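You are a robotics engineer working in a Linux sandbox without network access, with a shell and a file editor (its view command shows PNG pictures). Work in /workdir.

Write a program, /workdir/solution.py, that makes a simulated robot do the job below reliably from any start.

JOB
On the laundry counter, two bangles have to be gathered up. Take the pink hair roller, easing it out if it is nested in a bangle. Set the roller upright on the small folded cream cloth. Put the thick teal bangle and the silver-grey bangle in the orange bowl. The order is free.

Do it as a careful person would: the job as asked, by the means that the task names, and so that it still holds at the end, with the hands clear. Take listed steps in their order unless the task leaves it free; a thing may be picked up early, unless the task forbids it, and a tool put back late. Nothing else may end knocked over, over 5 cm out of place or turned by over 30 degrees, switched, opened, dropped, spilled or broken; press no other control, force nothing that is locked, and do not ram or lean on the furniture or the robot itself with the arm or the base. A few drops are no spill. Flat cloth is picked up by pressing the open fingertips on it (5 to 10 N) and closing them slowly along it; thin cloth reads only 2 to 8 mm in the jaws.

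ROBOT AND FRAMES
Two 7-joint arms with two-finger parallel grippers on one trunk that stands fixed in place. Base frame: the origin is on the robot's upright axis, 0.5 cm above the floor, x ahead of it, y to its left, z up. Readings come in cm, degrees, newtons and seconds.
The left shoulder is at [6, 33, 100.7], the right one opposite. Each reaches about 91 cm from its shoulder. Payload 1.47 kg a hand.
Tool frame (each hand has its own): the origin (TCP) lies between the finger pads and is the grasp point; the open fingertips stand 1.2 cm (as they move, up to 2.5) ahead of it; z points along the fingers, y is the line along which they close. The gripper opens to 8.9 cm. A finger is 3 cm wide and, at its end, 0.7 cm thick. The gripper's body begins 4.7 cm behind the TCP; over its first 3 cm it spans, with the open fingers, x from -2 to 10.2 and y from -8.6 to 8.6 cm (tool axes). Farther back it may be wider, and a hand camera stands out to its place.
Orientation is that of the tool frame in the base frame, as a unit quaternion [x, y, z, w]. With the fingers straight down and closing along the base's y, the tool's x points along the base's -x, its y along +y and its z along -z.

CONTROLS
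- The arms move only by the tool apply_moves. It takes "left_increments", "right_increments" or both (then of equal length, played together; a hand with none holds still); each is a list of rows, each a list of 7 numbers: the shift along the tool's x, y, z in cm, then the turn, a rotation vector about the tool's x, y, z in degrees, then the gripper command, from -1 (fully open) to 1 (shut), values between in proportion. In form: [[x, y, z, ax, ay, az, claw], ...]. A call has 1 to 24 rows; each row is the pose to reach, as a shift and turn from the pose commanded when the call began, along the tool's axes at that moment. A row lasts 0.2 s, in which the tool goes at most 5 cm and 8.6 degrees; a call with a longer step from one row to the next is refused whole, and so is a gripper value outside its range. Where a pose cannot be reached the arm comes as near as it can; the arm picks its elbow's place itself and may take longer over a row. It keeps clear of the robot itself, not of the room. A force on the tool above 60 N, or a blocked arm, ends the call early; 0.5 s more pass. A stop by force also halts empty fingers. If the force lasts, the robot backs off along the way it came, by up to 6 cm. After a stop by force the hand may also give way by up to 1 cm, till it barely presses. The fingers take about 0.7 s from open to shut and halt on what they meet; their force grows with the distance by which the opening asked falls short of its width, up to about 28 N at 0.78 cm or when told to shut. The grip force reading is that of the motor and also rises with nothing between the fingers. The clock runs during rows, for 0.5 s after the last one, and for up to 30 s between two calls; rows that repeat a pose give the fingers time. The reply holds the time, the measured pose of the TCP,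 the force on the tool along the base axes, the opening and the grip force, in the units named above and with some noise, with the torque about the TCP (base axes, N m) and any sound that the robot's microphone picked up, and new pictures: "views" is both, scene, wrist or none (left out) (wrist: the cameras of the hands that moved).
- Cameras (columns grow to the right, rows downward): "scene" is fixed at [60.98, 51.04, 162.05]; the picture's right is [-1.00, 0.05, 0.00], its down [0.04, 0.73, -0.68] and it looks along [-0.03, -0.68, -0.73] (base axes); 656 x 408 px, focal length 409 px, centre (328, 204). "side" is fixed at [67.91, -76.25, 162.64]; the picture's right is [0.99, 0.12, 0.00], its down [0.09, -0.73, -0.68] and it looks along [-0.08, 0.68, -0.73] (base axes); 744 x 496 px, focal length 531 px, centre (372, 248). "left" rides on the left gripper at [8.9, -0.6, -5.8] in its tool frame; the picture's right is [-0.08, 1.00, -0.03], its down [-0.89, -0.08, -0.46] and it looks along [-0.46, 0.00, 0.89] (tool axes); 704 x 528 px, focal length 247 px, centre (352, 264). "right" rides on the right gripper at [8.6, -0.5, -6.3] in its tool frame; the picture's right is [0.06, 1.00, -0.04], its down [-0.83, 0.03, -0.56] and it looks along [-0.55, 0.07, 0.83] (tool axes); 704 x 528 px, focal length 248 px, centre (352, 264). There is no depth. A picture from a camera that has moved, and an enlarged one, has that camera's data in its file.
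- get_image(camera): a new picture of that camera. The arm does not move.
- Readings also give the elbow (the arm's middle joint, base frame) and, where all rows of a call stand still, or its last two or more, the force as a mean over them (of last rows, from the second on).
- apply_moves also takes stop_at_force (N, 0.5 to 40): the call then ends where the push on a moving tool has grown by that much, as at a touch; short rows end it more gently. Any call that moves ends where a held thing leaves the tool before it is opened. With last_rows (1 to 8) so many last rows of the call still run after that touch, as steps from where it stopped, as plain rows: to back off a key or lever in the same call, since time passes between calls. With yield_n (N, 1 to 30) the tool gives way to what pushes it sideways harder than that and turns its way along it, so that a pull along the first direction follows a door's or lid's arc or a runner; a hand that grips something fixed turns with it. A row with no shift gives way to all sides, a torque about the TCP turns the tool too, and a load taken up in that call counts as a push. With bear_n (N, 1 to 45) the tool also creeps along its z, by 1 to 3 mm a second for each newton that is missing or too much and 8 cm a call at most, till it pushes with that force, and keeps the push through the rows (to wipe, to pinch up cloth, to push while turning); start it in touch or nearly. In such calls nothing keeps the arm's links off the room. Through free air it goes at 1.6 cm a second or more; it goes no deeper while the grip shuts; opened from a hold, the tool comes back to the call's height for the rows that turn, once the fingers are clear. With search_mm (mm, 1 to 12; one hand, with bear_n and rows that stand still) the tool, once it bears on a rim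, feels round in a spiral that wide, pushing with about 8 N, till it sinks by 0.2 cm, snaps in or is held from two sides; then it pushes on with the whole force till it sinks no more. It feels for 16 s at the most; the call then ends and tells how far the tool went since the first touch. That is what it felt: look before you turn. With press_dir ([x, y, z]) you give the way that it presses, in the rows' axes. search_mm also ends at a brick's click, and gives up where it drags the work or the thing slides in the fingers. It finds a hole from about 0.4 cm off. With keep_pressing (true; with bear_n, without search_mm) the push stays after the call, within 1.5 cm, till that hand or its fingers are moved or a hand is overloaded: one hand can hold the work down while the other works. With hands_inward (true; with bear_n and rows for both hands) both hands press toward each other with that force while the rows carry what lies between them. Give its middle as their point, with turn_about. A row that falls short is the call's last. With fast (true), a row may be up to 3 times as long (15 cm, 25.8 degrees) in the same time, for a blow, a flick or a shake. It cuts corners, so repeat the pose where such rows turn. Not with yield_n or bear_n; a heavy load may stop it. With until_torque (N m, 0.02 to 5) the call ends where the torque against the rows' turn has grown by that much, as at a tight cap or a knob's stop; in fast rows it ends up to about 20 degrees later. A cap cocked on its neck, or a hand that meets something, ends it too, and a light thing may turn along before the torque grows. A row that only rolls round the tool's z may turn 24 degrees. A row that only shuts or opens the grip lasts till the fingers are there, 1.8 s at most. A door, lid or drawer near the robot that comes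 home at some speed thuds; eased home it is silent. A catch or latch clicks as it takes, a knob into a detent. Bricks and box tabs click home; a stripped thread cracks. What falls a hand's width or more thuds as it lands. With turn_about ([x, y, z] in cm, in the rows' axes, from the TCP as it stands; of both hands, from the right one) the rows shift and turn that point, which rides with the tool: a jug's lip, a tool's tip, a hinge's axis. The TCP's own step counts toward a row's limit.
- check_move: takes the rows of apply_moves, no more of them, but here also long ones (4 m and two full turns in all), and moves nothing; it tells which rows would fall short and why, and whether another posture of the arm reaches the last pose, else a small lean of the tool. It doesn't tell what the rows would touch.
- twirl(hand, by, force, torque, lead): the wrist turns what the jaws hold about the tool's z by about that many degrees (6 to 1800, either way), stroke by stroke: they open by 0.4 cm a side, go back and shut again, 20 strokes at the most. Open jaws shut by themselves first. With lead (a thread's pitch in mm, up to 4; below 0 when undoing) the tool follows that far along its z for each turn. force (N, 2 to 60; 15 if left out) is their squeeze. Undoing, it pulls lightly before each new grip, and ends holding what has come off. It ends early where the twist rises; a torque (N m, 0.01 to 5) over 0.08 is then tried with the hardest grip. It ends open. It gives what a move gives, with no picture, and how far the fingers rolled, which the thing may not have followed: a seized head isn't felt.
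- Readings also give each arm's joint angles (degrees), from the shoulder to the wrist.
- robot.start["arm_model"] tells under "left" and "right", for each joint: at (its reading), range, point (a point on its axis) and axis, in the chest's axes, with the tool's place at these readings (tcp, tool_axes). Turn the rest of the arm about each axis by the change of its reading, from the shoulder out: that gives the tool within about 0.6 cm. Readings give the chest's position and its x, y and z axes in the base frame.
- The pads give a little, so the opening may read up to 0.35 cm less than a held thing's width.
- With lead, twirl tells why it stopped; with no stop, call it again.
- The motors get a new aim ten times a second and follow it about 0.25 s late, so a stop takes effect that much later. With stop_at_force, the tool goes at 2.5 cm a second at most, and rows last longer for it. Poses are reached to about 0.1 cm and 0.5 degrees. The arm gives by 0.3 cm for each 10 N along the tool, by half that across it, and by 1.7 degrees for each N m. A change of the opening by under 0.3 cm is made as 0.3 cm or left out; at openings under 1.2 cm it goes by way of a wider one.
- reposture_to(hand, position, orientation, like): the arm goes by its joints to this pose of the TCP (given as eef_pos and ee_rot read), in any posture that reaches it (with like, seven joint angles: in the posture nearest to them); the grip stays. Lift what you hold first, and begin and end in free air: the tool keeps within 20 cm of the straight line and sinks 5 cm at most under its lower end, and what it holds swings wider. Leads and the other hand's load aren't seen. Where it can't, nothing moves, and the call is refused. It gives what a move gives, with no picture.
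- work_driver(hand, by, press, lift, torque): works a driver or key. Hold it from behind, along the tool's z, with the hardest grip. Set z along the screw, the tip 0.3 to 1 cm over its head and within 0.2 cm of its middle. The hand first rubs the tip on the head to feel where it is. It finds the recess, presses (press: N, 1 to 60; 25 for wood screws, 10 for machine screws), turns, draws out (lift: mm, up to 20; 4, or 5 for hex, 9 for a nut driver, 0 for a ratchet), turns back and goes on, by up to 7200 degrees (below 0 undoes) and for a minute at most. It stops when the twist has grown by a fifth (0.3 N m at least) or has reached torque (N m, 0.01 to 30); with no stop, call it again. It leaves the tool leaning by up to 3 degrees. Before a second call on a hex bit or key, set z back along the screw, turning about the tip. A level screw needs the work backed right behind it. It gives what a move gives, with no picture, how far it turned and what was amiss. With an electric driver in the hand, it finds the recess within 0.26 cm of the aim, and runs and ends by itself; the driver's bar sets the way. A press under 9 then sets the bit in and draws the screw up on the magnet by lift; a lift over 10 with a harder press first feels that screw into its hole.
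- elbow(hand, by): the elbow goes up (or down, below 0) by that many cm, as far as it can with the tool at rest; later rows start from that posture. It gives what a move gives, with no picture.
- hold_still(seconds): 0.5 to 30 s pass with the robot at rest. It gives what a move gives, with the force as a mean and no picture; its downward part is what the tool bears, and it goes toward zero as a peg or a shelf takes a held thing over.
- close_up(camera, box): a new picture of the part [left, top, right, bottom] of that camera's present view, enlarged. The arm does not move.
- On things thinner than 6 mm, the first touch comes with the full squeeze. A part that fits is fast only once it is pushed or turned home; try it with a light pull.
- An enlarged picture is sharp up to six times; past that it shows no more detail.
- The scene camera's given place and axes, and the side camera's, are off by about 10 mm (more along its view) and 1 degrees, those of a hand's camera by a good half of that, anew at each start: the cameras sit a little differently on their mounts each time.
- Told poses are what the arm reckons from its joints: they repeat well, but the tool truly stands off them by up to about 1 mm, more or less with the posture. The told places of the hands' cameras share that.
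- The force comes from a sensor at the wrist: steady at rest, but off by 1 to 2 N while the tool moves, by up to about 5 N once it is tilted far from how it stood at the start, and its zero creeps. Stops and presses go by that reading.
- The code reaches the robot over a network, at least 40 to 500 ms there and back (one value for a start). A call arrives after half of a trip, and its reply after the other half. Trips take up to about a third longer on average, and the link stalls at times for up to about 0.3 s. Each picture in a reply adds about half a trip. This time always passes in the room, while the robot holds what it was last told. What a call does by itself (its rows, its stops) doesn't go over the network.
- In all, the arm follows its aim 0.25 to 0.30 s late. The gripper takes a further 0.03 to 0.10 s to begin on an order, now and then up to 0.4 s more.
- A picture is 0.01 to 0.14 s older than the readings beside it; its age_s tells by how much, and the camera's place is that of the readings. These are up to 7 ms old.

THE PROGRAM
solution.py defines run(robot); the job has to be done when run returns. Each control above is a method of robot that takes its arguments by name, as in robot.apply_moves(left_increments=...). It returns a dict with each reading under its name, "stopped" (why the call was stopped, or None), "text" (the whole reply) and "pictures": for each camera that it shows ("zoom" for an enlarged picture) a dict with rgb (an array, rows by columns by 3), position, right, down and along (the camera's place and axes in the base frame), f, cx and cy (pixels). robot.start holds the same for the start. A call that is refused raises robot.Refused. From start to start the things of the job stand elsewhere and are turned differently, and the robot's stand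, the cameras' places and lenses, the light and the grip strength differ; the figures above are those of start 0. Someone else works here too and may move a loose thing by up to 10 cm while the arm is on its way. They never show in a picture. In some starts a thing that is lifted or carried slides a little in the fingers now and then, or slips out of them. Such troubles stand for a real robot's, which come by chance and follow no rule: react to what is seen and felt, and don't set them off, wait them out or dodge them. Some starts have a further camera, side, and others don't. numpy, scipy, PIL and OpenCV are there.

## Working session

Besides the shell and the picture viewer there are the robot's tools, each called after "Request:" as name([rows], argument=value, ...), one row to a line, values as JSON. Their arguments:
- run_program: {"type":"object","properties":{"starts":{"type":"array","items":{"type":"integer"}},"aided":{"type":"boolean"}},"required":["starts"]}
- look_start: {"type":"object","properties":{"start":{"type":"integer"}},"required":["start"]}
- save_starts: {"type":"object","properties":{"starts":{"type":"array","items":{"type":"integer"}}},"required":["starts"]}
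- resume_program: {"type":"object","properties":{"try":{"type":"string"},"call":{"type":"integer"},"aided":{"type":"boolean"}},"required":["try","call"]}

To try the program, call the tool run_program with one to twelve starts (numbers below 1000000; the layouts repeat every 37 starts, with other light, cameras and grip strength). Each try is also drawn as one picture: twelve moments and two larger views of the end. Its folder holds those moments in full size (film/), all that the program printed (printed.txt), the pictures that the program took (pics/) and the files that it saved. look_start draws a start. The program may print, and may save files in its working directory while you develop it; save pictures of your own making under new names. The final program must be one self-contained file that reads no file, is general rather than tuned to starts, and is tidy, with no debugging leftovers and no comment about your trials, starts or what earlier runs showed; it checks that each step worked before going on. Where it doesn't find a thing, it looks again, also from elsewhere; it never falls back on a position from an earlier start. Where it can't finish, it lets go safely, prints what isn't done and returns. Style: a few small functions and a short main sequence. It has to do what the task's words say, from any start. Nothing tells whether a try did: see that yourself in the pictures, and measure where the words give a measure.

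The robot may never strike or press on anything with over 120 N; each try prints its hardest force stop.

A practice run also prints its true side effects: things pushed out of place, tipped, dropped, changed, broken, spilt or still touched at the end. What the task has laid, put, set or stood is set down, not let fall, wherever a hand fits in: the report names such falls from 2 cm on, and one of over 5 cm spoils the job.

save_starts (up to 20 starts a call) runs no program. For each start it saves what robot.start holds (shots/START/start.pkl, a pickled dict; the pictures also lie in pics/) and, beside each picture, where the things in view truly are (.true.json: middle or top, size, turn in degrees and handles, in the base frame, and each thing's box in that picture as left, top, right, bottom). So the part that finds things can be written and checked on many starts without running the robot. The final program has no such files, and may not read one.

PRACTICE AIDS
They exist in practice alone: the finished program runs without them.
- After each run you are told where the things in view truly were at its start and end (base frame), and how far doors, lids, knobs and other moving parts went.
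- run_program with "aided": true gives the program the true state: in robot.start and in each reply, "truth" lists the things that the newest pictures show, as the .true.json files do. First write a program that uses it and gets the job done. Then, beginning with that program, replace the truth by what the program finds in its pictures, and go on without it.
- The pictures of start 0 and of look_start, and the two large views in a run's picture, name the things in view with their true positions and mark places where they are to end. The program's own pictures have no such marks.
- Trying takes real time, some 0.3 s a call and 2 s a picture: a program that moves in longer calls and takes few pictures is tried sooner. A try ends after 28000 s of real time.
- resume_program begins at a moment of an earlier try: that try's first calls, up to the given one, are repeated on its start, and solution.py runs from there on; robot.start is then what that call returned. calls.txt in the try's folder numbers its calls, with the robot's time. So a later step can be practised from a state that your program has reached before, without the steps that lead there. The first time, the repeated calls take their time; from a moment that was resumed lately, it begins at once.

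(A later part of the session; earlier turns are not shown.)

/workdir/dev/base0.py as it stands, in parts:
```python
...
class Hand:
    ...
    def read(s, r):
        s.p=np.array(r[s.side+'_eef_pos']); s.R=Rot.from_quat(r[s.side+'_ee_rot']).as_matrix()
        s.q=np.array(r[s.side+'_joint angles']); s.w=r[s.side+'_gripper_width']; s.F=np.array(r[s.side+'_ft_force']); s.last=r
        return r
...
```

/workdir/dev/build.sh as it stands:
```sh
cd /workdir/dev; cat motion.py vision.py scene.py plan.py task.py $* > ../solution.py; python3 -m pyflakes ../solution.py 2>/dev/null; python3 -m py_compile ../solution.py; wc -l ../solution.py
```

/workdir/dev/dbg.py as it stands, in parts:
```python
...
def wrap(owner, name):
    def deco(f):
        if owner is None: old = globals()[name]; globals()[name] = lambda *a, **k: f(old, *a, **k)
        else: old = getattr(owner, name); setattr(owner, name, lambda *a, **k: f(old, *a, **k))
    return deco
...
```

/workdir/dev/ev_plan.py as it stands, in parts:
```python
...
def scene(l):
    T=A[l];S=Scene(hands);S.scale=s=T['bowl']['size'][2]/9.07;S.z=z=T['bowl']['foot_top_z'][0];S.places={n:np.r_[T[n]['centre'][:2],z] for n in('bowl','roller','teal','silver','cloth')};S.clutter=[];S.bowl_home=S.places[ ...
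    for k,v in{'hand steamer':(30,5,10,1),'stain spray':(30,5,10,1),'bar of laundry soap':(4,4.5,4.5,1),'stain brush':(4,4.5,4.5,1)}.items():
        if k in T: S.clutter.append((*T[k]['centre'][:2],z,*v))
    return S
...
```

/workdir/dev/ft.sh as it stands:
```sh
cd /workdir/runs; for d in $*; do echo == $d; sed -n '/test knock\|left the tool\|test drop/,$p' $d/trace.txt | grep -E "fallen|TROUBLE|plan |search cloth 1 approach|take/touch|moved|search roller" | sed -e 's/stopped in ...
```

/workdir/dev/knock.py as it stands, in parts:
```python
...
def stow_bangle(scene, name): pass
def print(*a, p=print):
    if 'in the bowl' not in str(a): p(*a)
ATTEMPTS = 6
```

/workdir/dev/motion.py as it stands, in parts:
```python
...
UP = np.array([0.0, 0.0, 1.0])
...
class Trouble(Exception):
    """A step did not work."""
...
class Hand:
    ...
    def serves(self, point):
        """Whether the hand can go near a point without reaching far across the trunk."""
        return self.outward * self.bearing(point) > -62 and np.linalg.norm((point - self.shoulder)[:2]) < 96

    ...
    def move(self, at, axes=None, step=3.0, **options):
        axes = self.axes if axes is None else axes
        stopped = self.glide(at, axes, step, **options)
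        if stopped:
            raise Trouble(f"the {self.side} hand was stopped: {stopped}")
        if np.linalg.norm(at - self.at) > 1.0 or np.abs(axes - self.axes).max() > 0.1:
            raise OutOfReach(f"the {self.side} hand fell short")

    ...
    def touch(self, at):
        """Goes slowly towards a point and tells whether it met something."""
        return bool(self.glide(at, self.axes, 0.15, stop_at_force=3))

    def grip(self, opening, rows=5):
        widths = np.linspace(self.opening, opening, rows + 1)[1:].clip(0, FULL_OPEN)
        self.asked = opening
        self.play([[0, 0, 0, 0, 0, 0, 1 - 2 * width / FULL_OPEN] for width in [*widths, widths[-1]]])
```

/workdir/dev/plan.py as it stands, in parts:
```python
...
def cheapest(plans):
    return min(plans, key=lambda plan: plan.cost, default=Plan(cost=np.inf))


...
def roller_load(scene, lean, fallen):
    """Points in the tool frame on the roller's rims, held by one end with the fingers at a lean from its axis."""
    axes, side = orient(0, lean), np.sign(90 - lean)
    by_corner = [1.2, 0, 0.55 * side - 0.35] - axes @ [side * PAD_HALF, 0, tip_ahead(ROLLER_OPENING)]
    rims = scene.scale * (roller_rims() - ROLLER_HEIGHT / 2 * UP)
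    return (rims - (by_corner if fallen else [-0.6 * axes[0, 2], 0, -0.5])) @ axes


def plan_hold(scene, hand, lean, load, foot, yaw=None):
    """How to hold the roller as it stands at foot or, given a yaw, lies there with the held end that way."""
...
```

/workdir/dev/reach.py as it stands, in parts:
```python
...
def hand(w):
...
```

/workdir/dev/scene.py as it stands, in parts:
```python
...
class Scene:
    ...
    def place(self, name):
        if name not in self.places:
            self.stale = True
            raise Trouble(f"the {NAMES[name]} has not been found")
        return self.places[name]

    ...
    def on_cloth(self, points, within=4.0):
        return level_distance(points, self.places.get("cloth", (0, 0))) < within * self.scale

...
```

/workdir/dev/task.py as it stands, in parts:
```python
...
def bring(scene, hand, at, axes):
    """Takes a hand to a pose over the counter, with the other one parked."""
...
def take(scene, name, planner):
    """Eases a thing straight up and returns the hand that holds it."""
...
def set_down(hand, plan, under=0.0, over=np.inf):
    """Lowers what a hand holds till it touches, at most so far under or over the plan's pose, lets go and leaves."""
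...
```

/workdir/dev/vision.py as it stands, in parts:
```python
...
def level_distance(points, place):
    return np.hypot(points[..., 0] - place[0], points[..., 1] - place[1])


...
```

Request:
run_program(starts=[3811,3812,3814,3816,3818,3821], aided=true)

```text
start 3811: the program crashed; ended at 0 s after 0 calls; force stops 0; side effects: none; picture: runs/028_start3811/film.png
truly, at the start (base frame, cm): hair roller middle [72.5, -38.5, 86.8], turned -171.0 degrees; polishing cloth middle [65.2, 13.9, 84.5], turned -89.0 degrees; bangle middle [72.5, -38.5, 84.6], turned -171.0 degrees; drip bowl middle [87.6, -28.5, 88.3], turned 8.0 degrees; bangle middle [58.7, -41.9, 84.4], turned 110.0 degrees
truly, at the end (base frame, cm): hair roller middle [72.5, -38.5, 86.8], turned -171.0 degrees; polishing cloth middle [65.2, 13.9, 84.5], turned -89.0 degrees; bangle middle [72.5, -38.5, 84.6], turned -171.0 degrees; drip bowl middle [87.6, -28.5, 88.3], turned 8.0 degrees; bangle middle [58.7, -41.9, 84.4], turned 110.0 degrees
Traceback (most recent call last):
  File "solution.py", line 1111, in <lambda>
    if owner is None: old = globals()[name]; globals()[name] = lambda *a, **k: f(old, *a, **k)
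                                                                               ~^^^^^^^^^^^^^^
  File "solution.py", line 1172, in _
    try: old(robot)
         ~~~^^^^^^^
  File "solution.py", line 1087, in run
    scene, done = Scene([Hand(robot, "left"), Hand(robot, "right")]), {}
                         ~~~~^^^^^^^^^^^^^^^
  File "solution.py", line 109, in __init__
    self.note(robot.start)
    ~~~~~~~~~^^^^^^^^^^^^^
  File "solution.py", line 1112, in <lambda>
    else: old = getattr(owner, name); setattr(owner, name, lambda *a, **k: f(old, *a, **k))
                                                                           ~^^^^^^^^^^^^^^
  File "solution.py", line 1117, in _
    tr("   ", s[0], "t", reply["time"], where(), self.at, "w", self.opening, "F", reply[s + "_ft_force"], "q", np.round(reply[s + "_joint angles"]).astype(int), (r or "")[:130], {k: v for k, v in reply.items() if not k.startswith(("left", "right", "chest", "t", "pictures", "stopped", "arm_model"))} or "")
    ~~^^^^^^^^^^^^^^^^^^^^^^^^^^^^^^^^^^^^^^^^^^^^^^^^^^^^^^^^^^^^^^^^^^^^^^^^^^^^^^^^^^^^^^^^^^^^^^^^^^^^^^^^^^^^^^^^^^^^^^^^^^^^^^^^^^^^^^^^^^^^^^^^^^^^^^^^^^^^^^^^^^^^^^^^^^^^^^^^^^^^^^^^^^^^^^^^^^^^^^^^^^^^^^^^^^^^^^^^^^^^^^^^^^^^^^^^^^^^^^^^^^^^^^^^^^^^^^^^^^^^^^^^^^^^^^^^^^^^^^^^^^^^^^^^^^^^^^^^^^^^
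  File "solution.py", line 1100, in tr
    def tr(*a): print(*a, file=TR)
                ~~~~~^^^^^^^^^^^^^
TypeError: print() got an unexpected keyword argument 'file'

start 3812: the program crashed; ended at 0 s after 0 calls; force stops 0; side effects: none; picture: runs/028_start3812/film.png
truly, at the start (base frame, cm): hair roller middle [64.5, -13.1, 98.7], turned 14.0 degrees; polishing cloth middle [82.2, 19.1, 96.2], turned -84.0 degrees; bangle middle [65.2, -12.9, 96.4], turned 22.0 degrees; drip bowl middle [81.5, -22.5, 100.4], turned -67.0 degrees; bangle middle [64.7, -39.1, 96.0], turned 43.0 degrees
truly, at the end (base frame, cm): hair roller middle [64.5, -13.1, 98.7], turned 14.0 degrees; polishing cloth middle [82.2, 19.1, 96.2], turned -84.0 degrees; bangle middle [65.2, -12.9, 96.4], turned 22.0 degrees; drip bowl middle [81.5, -22.5, 100.4], turned -67.0 degrees; bangle middle [64.7, -39.1, 96.0], turned 43.0 degrees
Traceback (most recent call last):
  File "solution.py", line 1111, in <lambda>
    if owner is None: old = globals()[name]; globals()[name] = lambda *a, **k: f(old, *a, **k)
                                                                               ~^^^^^^^^^^^^^^
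  File "solution.py", line 1172, in _
    try: old(robot)
         ~~~^^^^^^^
  File "solution.py", line 1087, in run
    scene, done = Scene([Hand(robot, "left"), Hand(robot, "right")]), {}
                         ~~~~^^^^^^^^^^^^^^^
  File "solution.py", line 109, in __init__
    self.note(robot.start)
    ~~~~~~~~~^^^^^^^^^^^^^
  File "solution.py", line 1112, in <lambda>
    else: old = getattr(owner, name); setattr(owner, name, lambda *a, **k: f(old, *a, **k))
                                                                           ~^^^^^^^^^^^^^^
  File "solution.py", line 1117, in _
    tr("   ", s[0], "t", reply["time"], where(), self.at, "w", self.opening, "F", reply[s + "_ft_force"], "q", np.round(reply[s + "_joint angles"]).astype(int), (r or "")[:130], {k: v for k, v in reply.items() if not k.startswith(("left", "right", "chest", "t", "pictures", "stopped", "arm_model"))} or "")
    ~~^^^^^^^^^^^^^^^^^^^^^^^^^^^^^^^^^^^^^^^^^^^^^^^^^^^^^^^^^^^^^^^^^^^^^^^^^^^^^^^^^^^^^^^^^^^^^^^^^^^^^^^^^^^^^^^^^^^^^^^^^^^^^^^^^^^^^^^^^^^^^^^^^^^^^^^^^^^^^^^^^^^^^^^^^^^^^^^^^^^^^^^^^^^^^^^^^^^^^^^^^^^^^^^^^^^^^^^^^^^^^^^^^^^^^^^^^^^^^^^^^^^^^^^^^^^^^^^^^^^^^^^^^^^^^^^^^^^^^^^^^^^^^^^^^^^^^^^^^^^^
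  File "solution.py", line 1100, in tr
    def tr(*a): print(*a, file=TR)
                ~~~~~^^^^^^^^^^^^^
TypeError: print() got an unexpected keyword argument 'file'

start 3814: the program crashed; ended at 0 s after 0 calls; force stops 0; side effects: none; picture: runs/028_start3814/film.png
truly, at the start (base frame, cm): hair roller middle [41.1, 44.2, 97.0], turned -101.0 degrees; polishing cloth middle [18.9, 63.6, 94.4], turned -78.0 degrees; bangle middle [41.3, 44.1, 94.5], turned -110.0 degrees; drip bowl middle [55.8, 59.8, 98.6], turned 40.0 degrees; bangle middle [68.1, 26.7, 94.3], turned -14.0 degrees
truly, at the end (base frame, cm): hair roller middle [41.1, 44.2, 97.0], turned -101.0 degrees; polishing cloth middle [18.9, 63.6, 94.4], turned -78.0 degrees; bangle middle [41.3, 44.1, 94.5], turned -110.0 degrees; drip bowl middle [55.8, 59.8, 98.6], turned 40.0 degrees; bangle middle [68.1, 26.7, 94.3], turned -14.0 degrees
Traceback (most recent call last):
  File "solution.py", line 1111, in <lambda>
    if owner is None: old = globals()[name]; globals()[name] = lambda *a, **k: f(old, *a, **k)
                                                                               ~^^^^^^^^^^^^^^
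  File "solution.py", line 1172, in _
    try: old(robot)
         ~~~^^^^^^^
  File "solution.py", line 1087, in run
    scene, done = Scene([Hand(robot, "left"), Hand(robot, "right")]), {}
                         ~~~~^^^^^^^^^^^^^^^
  File "solution.py", line 109, in __init__
    self.note(robot.start)
    ~~~~~~~~~^^^^^^^^^^^^^
  File "solution.py", line 1112, in <lambda>
    else: old = getattr(owner, name); setattr(owner, name, lambda *a, **k: f(old, *a, **k))
                                                                           ~^^^^^^^^^^^^^^
  File "solution.py", line 1117, in _
    tr("   ", s[0], "t", reply["time"], where(), self.at, "w", self.opening, "F", reply[s + "_ft_force"], "q", np.round(reply[s + "_joint angles"]).astype(int), (r or "")[:130], {k: v for k, v in reply.items() if not k.startswith(("left", "right", "chest", "t", "pictures", "stopped", "arm_model"))} or "")
    ~~^^^^^^^^^^^^^^^^^^^^^^^^^^^^^^^^^^^^^^^^^^^^^^^^^^^^^^^^^^^^^^^^^^^^^^^^^^^^^^^^^^^^^^^^^^^^^^^^^^^^^^^^^^^^^^^^^^^^^^^^^^^^^^^^^^^^^^^^^^^^^^^^^^^^^^^^^^^^^^^^^^^^^^^^^^^^^^^^^^^^^^^^^^^^^^^^^^^^^^^^^^^^^^^^^^^^^^^^^^^^^^^^^^^^^^^^^^^^^^^^^^^^^^^^^^^^^^^^^^^^^^^^^^^^^^^^^^^^^^^^^^^^^^^^^^^^^^^^^^^^
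  File "solution.py", line 1100, in tr
    def tr(*a): print(*a, file=TR)
                ~~~~~^^^^^^^^^^^^^
TypeError: print() got an unexpected keyword argument 'file'

start 3816: the program crashed; ended at 0 s after 0 calls; force stops 0; side effects: none; picture: runs/028_start3816/film.png
truly, at the start (base frame, cm): hair roller middle [58.9, 8.1, 83.1], turned -45.0 degrees; polishing cloth middle [68.5, 26.9, 80.8], turned -13.0 degrees; bangle middle [58.9, 8.1, 80.9], turned -45.0 degrees; drip bowl middle [73.3, 1.4, 84.5], turned -88.0 degrees; bangle middle [69.3, -22.5, 80.8], turned -43.0 degrees
truly, at the end (base frame, cm): hair roller middle [58.9, 8.1, 83.1], turned -45.0 degrees; polishing cloth middle [68.5, 26.9, 80.8], turned -13.0 degrees; bangle middle [58.9, 8.1, 80.9], turned -45.0 degrees; drip bowl middle [73.3, 1.4, 84.5], turned -88.0 degrees; bangle middle [69.3, -22.5, 80.8], turned -43.0 degrees
Traceback (most recent call last):
  File "solution.py", line 1111, in <lambda>
    if owner is None: old = globals()[name]; globals()[name] = lambda *a, **k: f(old, *a, **k)
                                                                               ~^^^^^^^^^^^^^^
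  File "solution.py", line 1172, in _
    try: old(robot)
         ~~~^^^^^^^
  File "solution.py", line 1087, in run
    scene, done = Scene([Hand(robot, "left"), Hand(robot, "right")]), {}
                         ~~~~^^^^^^^^^^^^^^^
  File "solution.py", line 109, in __init__
    self.note(robot.start)
    ~~~~~~~~~^^^^^^^^^^^^^
  File "solution.py", line 1112, in <lambda>
    else: old = getattr(owner, name); setattr(owner, name, lambda *a, **k: f(old, *a, **k))
                                                                           ~^^^^^^^^^^^^^^
  File "solution.py", line 1117, in _
    tr("   ", s[0], "t", reply["time"], where(), self.at, "w", self.opening, "F", reply[s + "_ft_force"], "q", np.round(reply[s + "_joint angles"]).astype(int), (r or "")[:130], {k: v for k, v in reply.items() if not k.startswith(("left", "right", "chest", "t", "pictures", "stopped", "arm_model"))} or "")
    ~~^^^^^^^^^^^^^^^^^^^^^^^^^^^^^^^^^^^^^^^^^^^^^^^^^^^^^^^^^^^^^^^^^^^^^^^^^^^^^^^^^^^^^^^^^^^^^^^^^^^^^^^^^^^^^^^^^^^^^^^^^^^^^^^^^^^^^^^^^^^^^^^^^^^^^^^^^^^^^^^^^^^^^^^^^^^^^^^^^^^^^^^^^^^^^^^^^^^^^^^^^^^^^^^^^^^^^^^^^^^^^^^^^^^^^^^^^^^^^^^^^^^^^^^^^^^^^^^^^^^^^^^^^^^^^^^^^^^^^^^^^^^^^^^^^^^^^^^^^^^^
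  File "solution.py", line 1100, in tr
    def tr(*a): print(*a, file=TR)
                ~~~~~^^^^^^^^^^^^^
TypeError: print() got an unexpected keyword argument 'file'

start 3818: the program crashed; ended at 0 s after 0 calls; force stops 0; side effects: none; picture: runs/028_start3818/film.png
truly, at the start (base frame, cm): hair roller middle [63.5, 8.6, 94.1], turned -89.0 degrees; polishing cloth middle [78.8, 31.4, 91.6], turned -42.0 degrees; bangle middle [64.0, 8.7, 91.7], turned -83.0 degrees; drip bowl middle [83.7, -13.6, 95.7], turned -163.0 degrees; bangle middle [79.0, -30.1, 91.5], turned 169.0 degrees
truly, at the end (base frame, cm): hair roller middle [63.5, 8.6, 94.1], turned -89.0 degrees; polishing cloth middle [78.8, 31.4, 91.6], turned -42.0 degrees; bangle middle [64.0, 8.7, 91.7], turned -83.0 degrees; drip bowl middle [83.7, -13.6, 95.7], turned -163.0 degrees; bangle middle [79.0, -30.1, 91.5], turned 169.0 degrees
Traceback (most recent call last):
  File "solution.py", line 1111, in <lambda>
    if owner is None: old = globals()[name]; globals()[name] = lambda *a, **k: f(old, *a, **k)
                                                                               ~^^^^^^^^^^^^^^
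  File "solution.py", line 1172, in _
    try: old(robot)
         ~~~^^^^^^^
  File "solution.py", line 1087, in run
    scene, done = Scene([Hand(robot, "left"), Hand(robot, "right")]), {}
                         ~~~~^^^^^^^^^^^^^^^
  File "solution.py", line 109, in __init__
    self.note(robot.start)
    ~~~~~~~~~^^^^^^^^^^^^^
  File "solution.py", line 1112, in <lambda>
    else: old = getattr(owner, name); setattr(owner, name, lambda *a, **k: f(old, *a, **k))
                                                                           ~^^^^^^^^^^^^^^
  File "solution.py", line 1117, in _
    tr("   ", s[0], "t", reply["time"], where(), self.at, "w", self.opening, "F", reply[s + "_ft_force"], "q", np.round(reply[s + "_joint angles"]).astype(int), (r or "")[:130], {k: v for k, v in reply.items() if not k.startswith(("left", "right", "chest", "t", "pictures", "stopped", "arm_model"))} or "")
    ~~^^^^^^^^^^^^^^^^^^^^^^^^^^^^^^^^^^^^^^^^^^^^^^^^^^^^^^^^^^^^^^^^^^^^^^^^^^^^^^^^^^^^^^^^^^^^^^^^^^^^^^^^^^^^^^^^^^^^^^^^^^^^^^^^^^^^^^^^^^^^^^^^^^^^^^^^^^^^^^^^^^^^^^^^^^^^^^^^^^^^^^^^^^^^^^^^^^^^^^^^^^^^^^^^^^^^^^^^^^^^^^^^^^^^^^^^^^^^^^^^^^^^^^^^^^^^^^^^^^^^^^^^^^^^^^^^^^^^^^^^^^^^^^^^^^^^^^^^^^^^
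  File "solution.py", line 1100, in tr
    def tr(*a): print(*a, file=TR)
                ~~~~~^^^^^^^^^^^^^
TypeError: print() got an unexpected keyword argument 'file'

start 3821: the program crashed; ended at 0 s after 0 calls; force stops 0; side effects: none; picture: runs/028_start3821/film.png
truly, at the start (base frame, cm): hair roller middle [60.3, -7.7, 84.3], turned -77.0 degrees; polishing cloth middle [66.0, 16.3, 82.1], turned 32.0 degrees; bangle middle [60.3, -7.7, 82.1], turned -77.0 degrees; drip bowl middle [77.8, -8.6, 85.7], turned 86.0 degrees; bangle middle [62.1, -25.9, 82.0], turned -114.0 degrees; stain brush middle [61.5, -48.0, 83.1], turned -75.0 degrees; tumble dryer start button middle [53.3, -23.5, 70.3], slid to -0.0 (shut 0.0, open 0.2); tumble dryer power button middle [52.8, -13.7, 70.3], slid to -0.0 (shut 0.0, open 0.2)
truly, at the end (base frame, cm): hair roller middle [60.3, -7.7, 84.3], turned -77.0 degrees; polishing cloth middle [66.0, 16.3, 82.1], turned 32.0 degrees; bangle middle [60.3, -7.7, 82.1], turned -77.0 degrees; drip bowl middle [77.8, -8.6, 85.7], turned 86.0 degrees; bangle middle [62.1, -25.9, 82.0], turned -114.0 degrees; stain brush middle [61.5, -48.0, 83.1], turned -75.0 degrees; tumble dryer start button middle [53.3, -23.5, 70.3], slid to -0.0 (shut 0.0, open 0.2); tumble dryer power button middle [52.8, -13.7, 70.3], slid to -0.0 (shut 0.0, open 0.2)
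truly, parts that move: tumble dryer start button slides from 0 (shut) to 2 (open) mm: -0 at the start, -0 to -0 on the way, -0 at the end; tumble dryer power button slides from 0 (shut) to 2 (open) mm: -0 at the start, -0 to -0 on the way, -0 at the end
Traceback (most recent call last):
  File "solution.py", line 1111, in <lambda>
    if owner is None: old = globals()[name]; globals()[name] = lambda *a, **k: f(old, *a, **k)
                                                                               ~^^^^^^^^^^^^^^
  File "solution.py", line 1172, in _
    try: old(robot)
         ~~~^^^^^^^
  File "solution.py", line 1087, in run
    scene, done = Scene([Hand(robot, "left"), Hand(robot, "right")]), {}
                         ~~~~^^^^^^^^^^^^^^^
  File "solution.py", line 109, in __init__
    self.note(robot.start)
    ~~~~~~~~~^^^^^^^^^^^^^
  File "solution.py", line 1112, in <lambda>
    else: old = getattr(owner, name); setattr(owner, name, lambda *a, **k: f(old, *a, **k))
                                                                           ~^^^^^^^^^^^^^^
  File "solution.py", line 1117, in _
    tr("   ", s[0], "t", reply["time"], where(), self.at, "w", self.opening, "F", reply[s + "_ft_force"], "q", np.round(reply[s + "_joint angles"]).astype(int), (r or "")[:130], {k: v for k, v in reply.items() if not k.startswith(("left", "right", "chest", "t", "pictures", "stopped", "arm_model"))} or "")
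    ~~^^^^^^^^^^^^^^^^^^^^^^^^^^^^^^^^^^^^^^^^^^^^^^^^^^^^^^^^^^^^^^^^^^^^^^^^^^^^^^^^^^^^^^^^^^^^^^^^^^^^^^^^^^^^^^^^^^^^^^^^^^^^^^^^^^^^^^^^^^^^^^^^^^^^^^^^^^^^^^^^^^^^^^^^^^^^^^^^^^^^^^^^^^^^^^^^^^^^^^^^^^^^^^^^^^^^^^^^^^^^^^^^^^^^^^^^^^^^^^^^^^^^^^^^^^^^^^^^^^^^^^^^^^^^^^^^^^^^^^^^^^^^^^^^^^^^^^^^^^^^
  File "solution.py", line 1100, in tr
    def tr(*a): print(*a, file=TR)
                ~~~~~^^^^^^^^^^^^^
TypeError: print() got an unexpected keyword argument 'file'
```

```bash
cd /workdir/dev; sed -i 's/def print(\*a, p=print):/def print(*a, p=print, **k):/; s/not in str(a): p(\*a)/not in str(a): p(*a, **k)/' knock.py; sh build.sh dbg.py knock.py; cd /tmp; python3 -c "
import runpy; g=runpy.run_path('/workdir/solution.py'); g['tr']('x')"
```

```text
1204 ../solution.py
```

Request:
run_program(starts=[3811,3812,3814,3816,3818,3821], aided=true)

```text
start 3811: the program crashed; ended at 67 s after 36 calls; force stops 0; side effects: roller is still touched; picture: runs/029_start3811/film.png
truly, at the start (base frame, cm): hair roller middle [72.5, -38.5, 86.8], turned -171.0 degrees; polishing cloth middle [65.2, 13.9, 84.5], turned -89.0 degrees; bangle middle [72.5, -38.5, 84.6], turned -171.0 degrees; drip bowl middle [87.6, -28.5, 88.3], turned 8.0 degrees; bangle middle [58.7, -41.9, 84.4], turned 110.0 degrees
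truly, at the end (base frame, cm): hair roller middle [72.4, -38.4, 89.4], turned -171.0 degrees; polishing cloth middle [65.2, 13.9, 84.5], turned -89.0 degrees; bangle middle [72.5, -38.5, 84.6], turned -171.0 degrees; drip bowl middle [87.6, -28.5, 88.3], turned 8.0 degrees; bangle middle [58.7, -41.9, 84.4], turned 110.0 degrees; bar of laundry soap middle [71.0, -52.3, 85.3], turned -110.0 degrees; hand steamer middle [87.6, -44.2, 96.8], turned -70.0 degrees; hand steamer steam switch middle [89.0, -43.0, 110.4], slid to 0.0 (shut 0.0, open 1.3); stain brush middle [55.7, -58.5, 85.6], turned -108.0 degrees; stain spray middle [83.6, -63.1, 94.7], turned 162.0 degrees; stain spray trigger middle [86.4, -64.0, 101.2], turned to -0.0 degrees (shut 0.0, open 20.0); sponge middle [59.0, -71.1, 85.5]; lint roller middle [97.0, -11.7, 86.4], turned -38.0 degrees
truly, parts that move: hand steamer steam switch slides from 0 (shut) to 13 (open) mm: 0 at the start, 0 to 0 on the way, 0 at the end; stain spray trigger turns from 0 (shut) to 20 (open) degrees: -0 at the start, -0 to -0 on the way, -0 at the end
Traceback (most recent call last):
  File "solution.py", line 1111, in <lambda>
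    if owner is None: old = globals()[name]; globals()[name] = lambda *a, **k: f(old, *a, **k)
                                                                               ~^^^^^^^^^^^^^^
  File "solution.py", line 1172, in _
    try: old(robot)
         ~~~^^^^^^^
  File "solution.py", line 1089, in run
    done[name] = persist(robot, scene, stow_bangle if name in BANGLES else stand_roller, name)
                 ~~~~~~~^^^^^^^^^^^^^^^^^^^^^^^^^^^^^^^^^^^^^^^^^^^^^^^^^^^^^^^^^^^^^^^^^^^^^^
  File "solution.py", line 1071, in persist
    step(scene, name)
    ~~~~^^^^^^^^^^^^^
  File "solution.py", line 1040, in stand_roller
    hand = scene.holder() or take_roller(scene)
                             ~~~~~~~~~~~^^^^^^^
  File "solution.py", line 1111, in <lambda>
    if owner is None: old = globals()[name]; globals()[name] = lambda *a, **k: f(old, *a, **k)
                                                                               ~^^^^^^^^^^^^^^
  File "solution.py", line 1196, in _
    a, b = ok[0]
           ~~^^^
IndexError: list index out of range

start 3812: the program crashed; ended at 86 s after 36 calls; force stops 0; side effects: roller is still touched; picture: runs/029_start3812/film.png
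truly, at the start (base frame, cm): hair roller middle [64.5, -13.1, 98.7], turned 14.0 degrees; polishing cloth middle [82.2, 19.1, 96.2], turned -84.0 degrees; bangle middle [65.2, -12.9, 96.4], turned 22.0 degrees; drip bowl middle [81.5, -22.5, 100.4], turned -67.0 degrees; bangle middle [64.7, -39.1, 96.0], turned 43.0 degrees
truly, at the end (base frame, cm): hair roller middle [64.5, -13.0, 101.5], turned 14.0 degrees; polishing cloth middle [82.2, 19.1, 96.2], turned -84.0 degrees; bangle middle [65.0, -12.9, 96.3], turned 22.0 degrees; drip bowl middle [81.5, -22.5, 100.4], turned -67.0 degrees; bangle middle [64.7, -39.1, 96.0], turned 43.0 degrees; tumble dryer program dial middle [53.8, -3.5, 84.4], turned to -0.0 degrees (shut 0.0, open 315.0); tumble dryer power button middle [53.4, -20.2, 82.6], slid to -0.0 (shut 0.0, open 0.2); tumble dryer start button middle [52.6, -31.5, 82.6], slid to -0.0 (shut 0.0, open 0.2); tumble dryer water tank middle [64.1, 15.6, 83.5], slid to 0.0 (shut 0.0, open 21.6); lint roller middle [100.5, -20.4, 98.3], turned -98.0 degrees; stain brush middle [65.7, -56.2, 97.3], turned -99.0 degrees
truly, parts that move: tumble dryer water tank slides from 0 (shut) to 216 (open) mm: 0 at the start, 0 to 0 on the way, 0 at the end; tumble dryer program dial turns from 0 (shut) to 315 (open) degrees: -0 at the start, -0 to -0 on the way, -0 at the end; tumble dryer power button slides from 0 (shut) to 2 (open) mm: -0 at the start, -0 to -0 on the way, -0 at the end; tumble dryer start button slides from 0 (shut) to 2 (open) mm: -0 at the start, -0 to -0 on the way, -0 at the end
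Traceback (most recent call last):
  File "solution.py", line 1111, in <lambda>
    if owner is None: old = globals()[name]; globals()[name] = lambda *a, **k: f(old, *a, **k)
                                                                               ~^^^^^^^^^^^^^^
  File "solution.py", line 1172, in _
    try: old(robot)
         ~~~^^^^^^^
  File "solution.py", line 1089, in run
    done[name] = persist(robot, scene, stow_bangle if name in BANGLES else stand_roller, name)
                 ~~~~~~~^^^^^^^^^^^^^^^^^^^^^^^^^^^^^^^^^^^^^^^^^^^^^^^^^^^^^^^^^^^^^^^^^^^^^^
  File "solution.py", line 1071, in persist
    step(scene, name)
    ~~~~^^^^^^^^^^^^^
  File "solution.py", line 1040, in stand_roller
    hand = scene.holder() or take_roller(scene)
                             ~~~~~~~~~~~^^^^^^^
  File "solution.py", line 1111, in <lambda>
    if owner is None: old = globals()[name]; globals()[name] = lambda *a, **k: f(old, *a, **k)
                                                                               ~^^^^^^^^^^^^^^
  File "solution.py", line 1196, in _
    a, b = ok[0]
           ~~^^^
IndexError: list index out of range

start 3814: the program crashed; ended at 78 s after 36 calls; force stops 0; side effects: roller is still touched; picture: runs/029_start3814/film.png
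truly, at the start (base frame, cm): hair roller middle [41.1, 44.2, 97.0], turned -101.0 degrees; polishing cloth middle [18.9, 63.6, 94.4], turned -78.0 degrees; bangle middle [41.3, 44.1, 94.5], turned -110.0 degrees; drip bowl middle [55.8, 59.8, 98.6], turned 40.0 degrees; bangle middle [68.1, 26.7, 94.3], turned -14.0 degrees
truly, at the end (base frame, cm): hair roller middle [41.1, 44.2, 99.8], turned -101.0 degrees; polishing cloth middle [18.9, 63.6, 94.4], turned -78.0 degrees; bangle middle [41.3, 44.1, 94.5], turned -110.0 degrees; drip bowl middle [55.8, 59.8, 98.6], turned 40.0 degrees; bangle middle [68.1, 26.7, 94.3], turned -14.0 degrees; tumble dryer water tank middle [23.9, 64.4, 81.9], slid to 0.0 (shut 0.0, open 21.3); hand steamer middle [81.4, 53.1, 108.0], turned -23.0 degrees; lint roller middle [55.2, 81.5, 96.5], turned 13.0 degrees
truly, parts that move: tumble dryer water tank slides from 0 (shut) to 213 (open) mm: 0 at the start, 0 to 0 on the way, 0 at the end; tumble dryer program dial turns from 0 (shut) to 315 (open) degrees: -0 at the start, -0 to -0 on the way, -0 at the end; hand steamer steam switch slides from 0 (shut) to 15 (open) mm: 0 at the start, 0 to 0 on the way, 0 at the end; tumble dryer power button slides from 0 (shut) to 2 (open) mm: -0 at the start, -0 to -0 on the way, -0 at the end; tumble dryer start button slides from 0 (shut) to 2 (open) mm: -0 at the start, -0 to -0 on the way, -0 at the end
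Traceback (most recent call last):
  File "solution.py", line 1111, in <lambda>
    if owner is None: old = globals()[name]; globals()[name] = lambda *a, **k: f(old, *a, **k)
                                                                               ~^^^^^^^^^^^^^^
  File "solution.py", line 1172, in _
    try: old(robot)
         ~~~^^^^^^^
  File "solution.py", line 1089, in run
    done[name] = persist(robot, scene, stow_bangle if name in BANGLES else stand_roller, name)
                 ~~~~~~~^^^^^^^^^^^^^^^^^^^^^^^^^^^^^^^^^^^^^^^^^^^^^^^^^^^^^^^^^^^^^^^^^^^^^^
  File "solution.py", line 1071, in persist
    step(scene, name)
    ~~~~^^^^^^^^^^^^^
  File "solution.py", line 1040, in stand_roller
    hand = scene.holder() or take_roller(scene)
                             ~~~~~~~~~~~^^^^^^^
  File "solution.py", line 1111, in <lambda>
    if owner is None: old = globals()[name]; globals()[name] = lambda *a, **k: f(old, *a, **k)
                                                                               ~^^^^^^^^^^^^^^
  File "solution.py", line 1196, in _
    a, b = ok[0]
           ~~^^^
IndexError: list index out of range

start 3816: the program crashed; ended at 86 s after 36 calls; force stops 0; side effects: roller is still touched; picture: runs/029_start3816/film.png
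truly, at the start (base frame, cm): hair roller middle [58.9, 8.1, 83.1], turned -45.0 degrees; polishing cloth middle [68.5, 26.9, 80.8], turned -13.0 degrees; bangle middle [58.9, 8.1, 80.9], turned -45.0 degrees; drip bowl middle [73.3, 1.4, 84.5], turned -88.0 degrees; bangle middle [69.3, -22.5, 80.8], turned -43.0 degrees
truly, at the end (base frame, cm): hair roller middle [58.9, 8.1, 85.7], turned -44.0 degrees; polishing cloth middle [68.5, 26.9, 80.8], turned -13.0 degrees; bangle middle [58.9, 8.1, 80.9], turned -45.0 degrees; drip bowl middle [73.3, 1.4, 84.5], turned -88.0 degrees; bangle middle [69.3, -22.5, 80.8], turned -43.0 degrees; lint roller middle [101.1, 15.0, 82.7], turned -78.0 degrees
truly, parts that move: tumble dryer water tank slides from 0 (shut) to 184 (open) mm: 0 at the start, 0 to 0 on the way, 0 at the end
Traceback (most recent call last):
  File "solution.py", line 1111, in <lambda>
    if owner is None: old = globals()[name]; globals()[name] = lambda *a, **k: f(old, *a, **k)
                                                                               ~^^^^^^^^^^^^^^
  File "solution.py", line 1172, in _
    try: old(robot)
         ~~~^^^^^^^
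  File "solution.py", line 1089, in run
    done[name] = persist(robot, scene, stow_bangle if name in BANGLES else stand_roller, name)
                 ~~~~~~~^^^^^^^^^^^^^^^^^^^^^^^^^^^^^^^^^^^^^^^^^^^^^^^^^^^^^^^^^^^^^^^^^^^^^^
  File "solution.py", line 1071, in persist
    step(scene, name)
    ~~~~^^^^^^^^^^^^^
  File "solution.py", line 1040, in stand_roller
    hand = scene.holder() or take_roller(scene)
                             ~~~~~~~~~~~^^^^^^^
  File "solution.py", line 1111, in <lambda>
    if owner is None: old = globals()[name]; globals()[name] = lambda *a, **k: f(old, *a, **k)
                                                                               ~^^^^^^^^^^^^^^
  File "solution.py", line 1196, in _
    a, b = ok[0]
           ~~^^^
IndexError: list index out of range

start 3818: the program crashed; ended at 74 s after 36 calls; force stops 0; side effects: roller is still touched; picture: runs/029_start3818/film.png
truly, at the start (base frame, cm): hair roller middle [63.5, 8.6, 94.1], turned -89.0 degrees; polishing cloth middle [78.8, 31.4, 91.6], turned -42.0 degrees; bangle middle [64.0, 8.7, 91.7], turned -83.0 degrees; drip bowl middle [83.7, -13.6, 95.7], turned -163.0 degrees; bangle middle [79.0, -30.1, 91.5], turned 169.0 degrees
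truly, at the end (base frame, cm): hair roller middle [63.6, 8.6, 96.9], turned -89.0 degrees; polishing cloth middle [78.8, 31.4, 91.6], turned -42.0 degrees; bangle middle [64.0, 8.7, 91.7], turned -83.0 degrees; drip bowl middle [83.7, -13.6, 95.7], turned -163.0 degrees; bangle middle [79.0, -30.1, 91.5], turned 169.0 degrees; tumble dryer program dial middle [53.8, 6.9, 80.2], turned to -0.0 degrees (shut 0.0, open 315.0); tumble dryer water tank middle [61.0, 26.5, 79.4], slid to 0.0 (shut 0.0, open 20.8); tumble dryer power button middle [55.8, -9.1, 78.6], slid to -0.0 (shut 0.0, open 0.2); tumble dryer start button middle [56.6, -20.0, 78.6], slid to -0.0 (shut 0.0, open 0.2); lint roller middle [102.6, 14.5, 93.6], turned -56.0 degrees
truly, parts that move: tumble dryer water tank slides from 0 (shut) to 208 (open) mm: 0 at the start, 0 to 0 on the way, 0 at the end; tumble dryer program dial turns from 0 (shut) to 315 (open) degrees: -0 at the start, -0 to -0 on the way, -0 at the end; tumble dryer power button slides from 0 (shut) to 2 (open) mm: -0 at the start, -0 to -0 on the way, -0 at the end; tumble dryer start button slides from 0 (shut) to 2 (open) mm: -0 at the start, -0 to -0 on the way, -0 at the end
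Traceback (most recent call last):
  File "solution.py", line 1111, in <lambda>
    if owner is None: old = globals()[name]; globals()[name] = lambda *a, **k: f(old, *a, **k)
                                                                               ~^^^^^^^^^^^^^^
  File "solution.py", line 1172, in _
    try: old(robot)
         ~~~^^^^^^^
  File "solution.py", line 1089, in run
    done[name] = persist(robot, scene, stow_bangle if name in BANGLES else stand_roller, name)
                 ~~~~~~~^^^^^^^^^^^^^^^^^^^^^^^^^^^^^^^^^^^^^^^^^^^^^^^^^^^^^^^^^^^^^^^^^^^^^^
  File "solution.py", line 1071, in persist
    step(scene, name)
    ~~~~^^^^^^^^^^^^^
  File "solution.py", line 1040, in stand_roller
    hand = scene.holder() or take_roller(scene)
                             ~~~~~~~~~~~^^^^^^^
  File "solution.py", line 1111, in <lambda>
    if owner is None: old = globals()[name]; globals()[name] = lambda *a, **k: f(old, *a, **k)
                                                                               ~^^^^^^^^^^^^^^
  File "solution.py", line 1196, in _
    a, b = ok[0]
           ~~^^^
IndexError: list index out of range

start 3821: the program crashed; ended at 83 s after 36 calls; force stops 0; side effects: roller is still touched; picture: runs/029_start3821/film.png
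truly, at the start (base frame, cm): hair roller middle [60.3, -7.7, 84.3], turned -77.0 degrees; polishing cloth middle [66.0, 16.3, 82.1], turned 32.0 degrees; bangle middle [60.3, -7.7, 82.1], turned -77.0 degrees; drip bowl middle [77.8, -8.6, 85.7], turned 86.0 degrees; bangle middle [62.1, -25.9, 82.0], turned -114.0 degrees; stain brush middle [61.5, -48.0, 83.1], turned -75.0 degrees; tumble dryer start button middle [53.3, -23.5, 70.3], slid to -0.0 (shut 0.0, open 0.2); tumble dryer power button middle [52.8, -13.7, 70.3], slid to -0.0 (shut 0.0, open 0.2)
truly, at the end (base frame, cm): hair roller middle [60.2, -7.7, 87.0], turned -77.0 degrees; polishing cloth middle [66.0, 16.3, 82.1], turned 32.0 degrees; bangle middle [60.3, -7.7, 82.1], turned -77.0 degrees; drip bowl middle [77.8, -8.6, 85.7], turned 86.0 degrees; bangle middle [62.1, -25.9, 82.0], turned -114.0 degrees; tumble dryer program dial middle [51.3, 0.8, 71.8], turned to -0.0 degrees (shut 0.0, open 315.0); bar of laundry soap middle [75.1, -39.9, 82.8], turned -52.0 degrees; hand steamer middle [96.2, -15.0, 94.0], turned -116.0 degrees; lint roller middle [95.3, 16.2, 83.9], turned -142.0 degrees; washing machine soap drawer middle [64.0, -41.7, 71.1], slid to 0.0 (shut 0.0, open 18.7); stain brush middle [61.5, -48.0, 83.1], turned -75.0 degrees
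truly, parts that move: tumble dryer start button slides from 0 (shut) to 2 (open) mm: -0 at the start, -0 to -0 on the way, -0 at the end; tumble dryer power button slides from 0 (shut) to 2 (open) mm: -0 at the start, -0 to -0 on the way, -0 at the end; tumble dryer program dial turns from 0 (shut) to 315 (open) degrees: -0 at the start, -0 to -0 on the way, -0 at the end; washing machine soap drawer slides from 0 (shut) to 187 (open) mm: 0 at the start, 0 to 0 on the way, 0 at the end
Traceback (most recent call last):
  File "solution.py", line 1111, in <lambda>
    if owner is None: old = globals()[name]; globals()[name] = lambda *a, **k: f(old, *a, **k)
                                                                               ~^^^^^^^^^^^^^^
  File "solution.py", line 1172, in _
    try: old(robot)
         ~~~^^^^^^^
  File "solution.py", line 1089, in run
    done[name] = persist(robot, scene, stow_bangle if name in BANGLES else stand_roller, name)
                 ~~~~~~~^^^^^^^^^^^^^^^^^^^^^^^^^^^^^^^^^^^^^^^^^^^^^^^^^^^^^^^^^^^^^^^^^^^^^^
  File "solution.py", line 1071, in persist
    step(scene, name)
    ~~~~^^^^^^^^^^^^^
  File "solution.py", line 1040, in stand_roller
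    hand = scene.holder() or take_roller(scene)
                             ~~~~~~~~~~~^^^^^^^
  File "solution.py", line 1111, in <lambda>
    if owner is None: old = globals()[name]; globals()[name] = lambda *a, **k: f(old, *a, **k)
                                                                               ~^^^^^^^^^^^^^^
  File "solution.py", line 1196, in _
    a, b = ok[0]
           ~~^^^
IndexError: list index out of range
```

```bash
cd /workdir/dev; cat > knock.py <<'E'


# ---- dev-only: lays the roller down on the way, pointing anywhere, to exercise the recovery; skips the bangles
KNOCKED = []
def choose(scene, hand, start, load, rng):
    for n in range(3000):
        if n % 300 == 0: want = rng.uniform(0, 360)
        foot, yaw = start + rng.uniform(.2, .9) * (scene.place('cloth') - start) + [rng.uniform(0, 5), 0, 0], rng.uniform(0, 360)
        if level_distance(foot, start) < 7.5 or level_distance(foot, scene.places.get('silver', (0, 0))) < 7.5: continue
        if scene.on_cloth(foot, 9):
            if rng.uniform() < .6: continue
            foot[2] += 1.2
        p = plan_hold(scene, hand, 65, load, foot, yaw); swing = (want - yaw + 180) % 360 - 180
        if p.cost > 2.5 or abs(swing) > 150: continue
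        for lean, way in itertools.product((100, 115), (yaw, yaw + 180)):
            a, b = (plan_hold(scene, hand, lean, roller_load(scene, lean, True), foot, way + k) for k in (0, swing))
            if a.cost + b.cost < 2.5: return p, a, b, 'test knock towards %.0f at %s (%d)' % (want, foot, n)
def first(scene):
    load = roller_load(scene, 65, False) + [0, 0, 1.0]
    return cheapest(plan_hold(scene, h, 65, load, scene.place('roller')) for h in scene.hands if h.serves(scene.place('cloth')))
@wrap(None, 'take_roller')
def _(old, scene):
    if KNOCKED: return old(scene)
    start = scene.place('roller'); hand = take(scene, 'roller', lambda: first(scene)); KNOCKED.append(1); t = hand.taken
    hand.taken = None; c = choose(scene, hand, start, t.load, np.random.default_rng(int(abs(scene.z) * 1e4))); hand.taken = t
    if not c: return hand
    p, a, b, text = c
    bring(scene, hand, p.near, p.axes); set_down(hand, p, under=2)
    bring(scene, hand, a.top, a.axes); hand.move(a.near); hand.touch(a.at - 2 * UP); hand.grip(0); hand.taken = a; hand.move(a.near, step=.6)
    bring(scene, hand, b.near, b.axes); set_down(hand, b, under=2)
    raise Trouble(text)
def stow_bangle(scene, name): pass
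def print(*a, p=print, **k):
    if 'in the bowl' not in str(a): p(*a, **k)
ATTEMPTS = 6
E
cat > t.py <<'E'
from ev_plan import *
exec(open('knock.py').read().split('@wrap')[0])
for st in [3811, 3812, 3814, 3816, 3818, 3821]:
    S=scene(st%37);p=first(S);s=S.places.pop('roller');c=choose(S,p.hand,s,p.load,np.random.default_rng(st));print(st,p.hand.side,c and c[-1])
E
python3 t.py; sh build.sh dbg.py knock.py
```

```text
3811 right test knock towards 271 at [69.35  5.46 83.9 ] (14)
3812 left test knock towards 107 at [76.54  0.14 95.5 ] (3)
3814 left test knock towards 258 at [26.   59.76 95.  ] (1)
3816 left test knock towards 64 at [64.74 18.32 80.3 ] (6)
3818 left test knock towards 235 at [77.23 26.59 92.2 ] (12)
3821 right test knock towards 160 at [64.02  1.76 81.5 ] (7)
1208 ../solution.py
```

Request:
run_program(starts=[3811,3812,3814,3816], aided=true)

```text
start 3811: the program ran to its end; ended at 451 s after 202 calls; force stops 0; side effects: none; picture: runs/030_start3811/film.png
truly, at the start (base frame, cm): hair roller middle [72.5, -38.5, 86.8], turned -171.0 degrees; polishing cloth middle [65.2, 13.9, 84.5], turned -89.0 degrees; bangle middle [72.5, -38.5, 84.6], turned -171.0 degrees; drip bowl middle [87.6, -28.5, 88.3], turned 8.0 degrees; bangle middle [58.7, -41.9, 84.4], turned 110.0 degrees
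truly, at the end (base frame, cm): hair roller middle [65.1, 14.1, 88.0], turned 16.0 degrees; polishing cloth middle [65.2, 13.9, 84.5], turned -89.0 degrees; bangle middle [72.5, -38.5, 84.6], turned -171.0 degrees; drip bowl middle [87.6, -28.5, 88.3], turned 8.0 degrees; bangle middle [58.7, -41.9, 84.4], turned 110.0 degrees
truly, parts that move: hand steamer steam switch slides from 0 (shut) to 13 (open) mm: 0 at the start, 0 to 0 on the way, 0 at the end; stain spray trigger turns from 0 (shut) to 20 (open) degrees: -0 at the start, -0 to -0 on the way, -0 at the end; tumble dryer water tank slides from 0 (shut) to 192 (open) mm: 0 at the start, 0 to 0 on the way, 0 at the end
Trouble: test knock towards 210 at [ 71.47 -21.06  83.85] (0)
Trouble: the hair roller has not been found
Trouble: the fallen hair roller had to be turned first
Trouble: the fallen hair roller or the bowl does not show where it was
Trouble: the fallen hair roller is not where it was seen
Trouble: the fallen hair roller had to be turned first
The hair roller is upright on the cloth.

start 3812: the program ran to its end; ended at 348 s after 136 calls; force stops 0; side effects: none; picture: runs/030_start3812/film.png
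truly, at the start (base frame, cm): hair roller middle [64.5, -13.1, 98.7], turned 14.0 degrees; polishing cloth middle [82.2, 19.1, 96.2], turned -84.0 degrees; bangle middle [65.2, -12.9, 96.4], turned 22.0 degrees; drip bowl middle [81.5, -22.5, 100.4], turned -67.0 degrees; bangle middle [64.7, -39.1, 96.0], turned 43.0 degrees
truly, at the end (base frame, cm): hair roller middle [84.0, 18.9, 100.0], turned 74.0 degrees; polishing cloth middle [82.4, 19.9, 96.2], turned -86.0 degrees; bangle middle [65.0, -12.9, 96.3], turned 22.0 degrees; drip bowl middle [81.5, -22.5, 100.4], turned -67.0 degrees; bangle middle [64.7, -39.1, 96.0], turned 43.0 degrees
truly, parts that move: tumble dryer water tank slides from 0 (shut) to 216 (open) mm: 0 at the start, 0 to 0 on the way, 0 at the end; tumble dryer program dial turns from 0 (shut) to 315 (open) degrees: -0 at the start, -0 to -0 on the way, -0 at the end
Trouble: test knock towards 97 at [78.25  8.26 95.45] (28)
Trouble: the hair roller has not been found
Trouble: there is no clear way to the fallen hair roller
The hair roller is upright on the cloth.

start 3814: the program ran to its end; ended at 591 s after 261 calls; force stops 0; side effects: none; picture: runs/030_start3814/film.png
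truly, at the start (base frame, cm): hair roller middle [41.1, 44.2, 97.0], turned -101.0 degrees; polishing cloth middle [18.9, 63.6, 94.4], turned -78.0 degrees; bangle middle [41.3, 44.1, 94.5], turned -110.0 degrees; drip bowl middle [55.8, 59.8, 98.6], turned 40.0 degrees; bangle middle [68.1, 26.7, 94.3], turned -14.0 degrees
truly, at the end (base frame, cm): hair roller middle [19.1, 63.5, 98.2], turned -164.0 degrees; polishing cloth middle [18.9, 63.6, 94.4], turned -78.0 degrees; bangle middle [40.7, 44.4, 94.5], turned -109.0 degrees; drip bowl middle [60.3, 59.9, 98.6], turned 39.0 degrees; bangle middle [68.1, 26.7, 94.3], turned -14.0 degrees; tumble dryer water tank middle [23.9, 64.4, 81.9], slid to 0.0 (shut 0.0, open 21.3); flannel middle [6.9, 93.6, 94.1], its own corners [[5.5, 113.9, 94.1], [-12.8, 93.1, 94.1], [7.9, 74.3, 94.1], [26.3, 95.1, 94.1]], 100% lying open
truly, parts that move: tumble dryer water tank slides from 0 (shut) to 213 (open) mm: 0 at the start, 0 to 0 on the way, 0 at the end; tumble dryer program dial turns from 0 (shut) to 315 (open) degrees: -0 at the start, -0 to -0 on the way, -0 at the end; hand steamer steam switch slides from 0 (shut) to 15 (open) mm: 0 at the start, 0 to 0 on the way, 0 at the end; tumble dryer power button slides from 0 (shut) to 2 (open) mm: -0 at the start, -0 to -0 on the way, -0 at the end; tumble dryer start button slides from 0 (shut) to 2 (open) mm: -0 at the start, -0 to -0 on the way, -0 at the end; washing machine soap drawer slides from 0 (shut) to 213 (open) mm: 0 at the start, 0 to 0 on the way, 0 at the end
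Trouble: test knock towards 184 at [35.01 51.96 93.68] (8)
Trouble: the hair roller has not been found
Trouble: the fallen hair roller had to be turned first
Trouble: the hair roller is not where it was seen
Trouble: the fallen hair roller or the bowl does not show where it was
Trouble: the fallen hair roller is not where it was seen
Trouble: the fallen hair roller or the bowl does not show where it was
Trouble: the fallen hair roller had to be turned first
The hair roller is upright on the cloth.

start 3816: the program ran to its end; ended at 263 s after 101 calls; force stops 0; side effects: none; picture: runs/030_start3816/film.png
truly, at the start (base frame, cm): hair roller middle [58.9, 8.1, 83.1], turned -45.0 degrees; polishing cloth middle [68.5, 26.9, 80.8], turned -13.0 degrees; bangle middle [58.9, 8.1, 80.9], turned -45.0 degrees; drip bowl middle [73.3, 1.4, 84.5], turned -88.0 degrees; bangle middle [69.3, -22.5, 80.8], turned -43.0 degrees
truly, at the end (base frame, cm): hair roller middle [68.2, 26.8, 84.2], turned -104.0 degrees; polishing cloth middle [68.5, 26.9, 80.8], turned -13.0 degrees; bangle middle [58.9, 8.1, 80.9], turned -45.0 degrees; drip bowl middle [73.3, 1.4, 84.5], turned -88.0 degrees; bangle middle [69.3, -22.5, 80.8], turned -43.0 degrees
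truly, parts that move: tumble dryer water tank slides from 0 (shut) to 184 (open) mm: 0 at the start, 0 to 0 on the way, 0 at the end; tumble dryer door turns from 0 (shut) to 130 (open) degrees: 0 at the start, 0 to 0 on the way, 0 at the end; laundry chest duster drawer slides from 0 (shut) to 363 (open) mm: 25.2 at the start, 25.2 to 25.2 on the way, 25.2 at the end
Trouble: test knock towards 69 at [65.23 12.21 80.25] (42)
Trouble: the hair roller has not been found
The hair roller is upright on the cloth.
```

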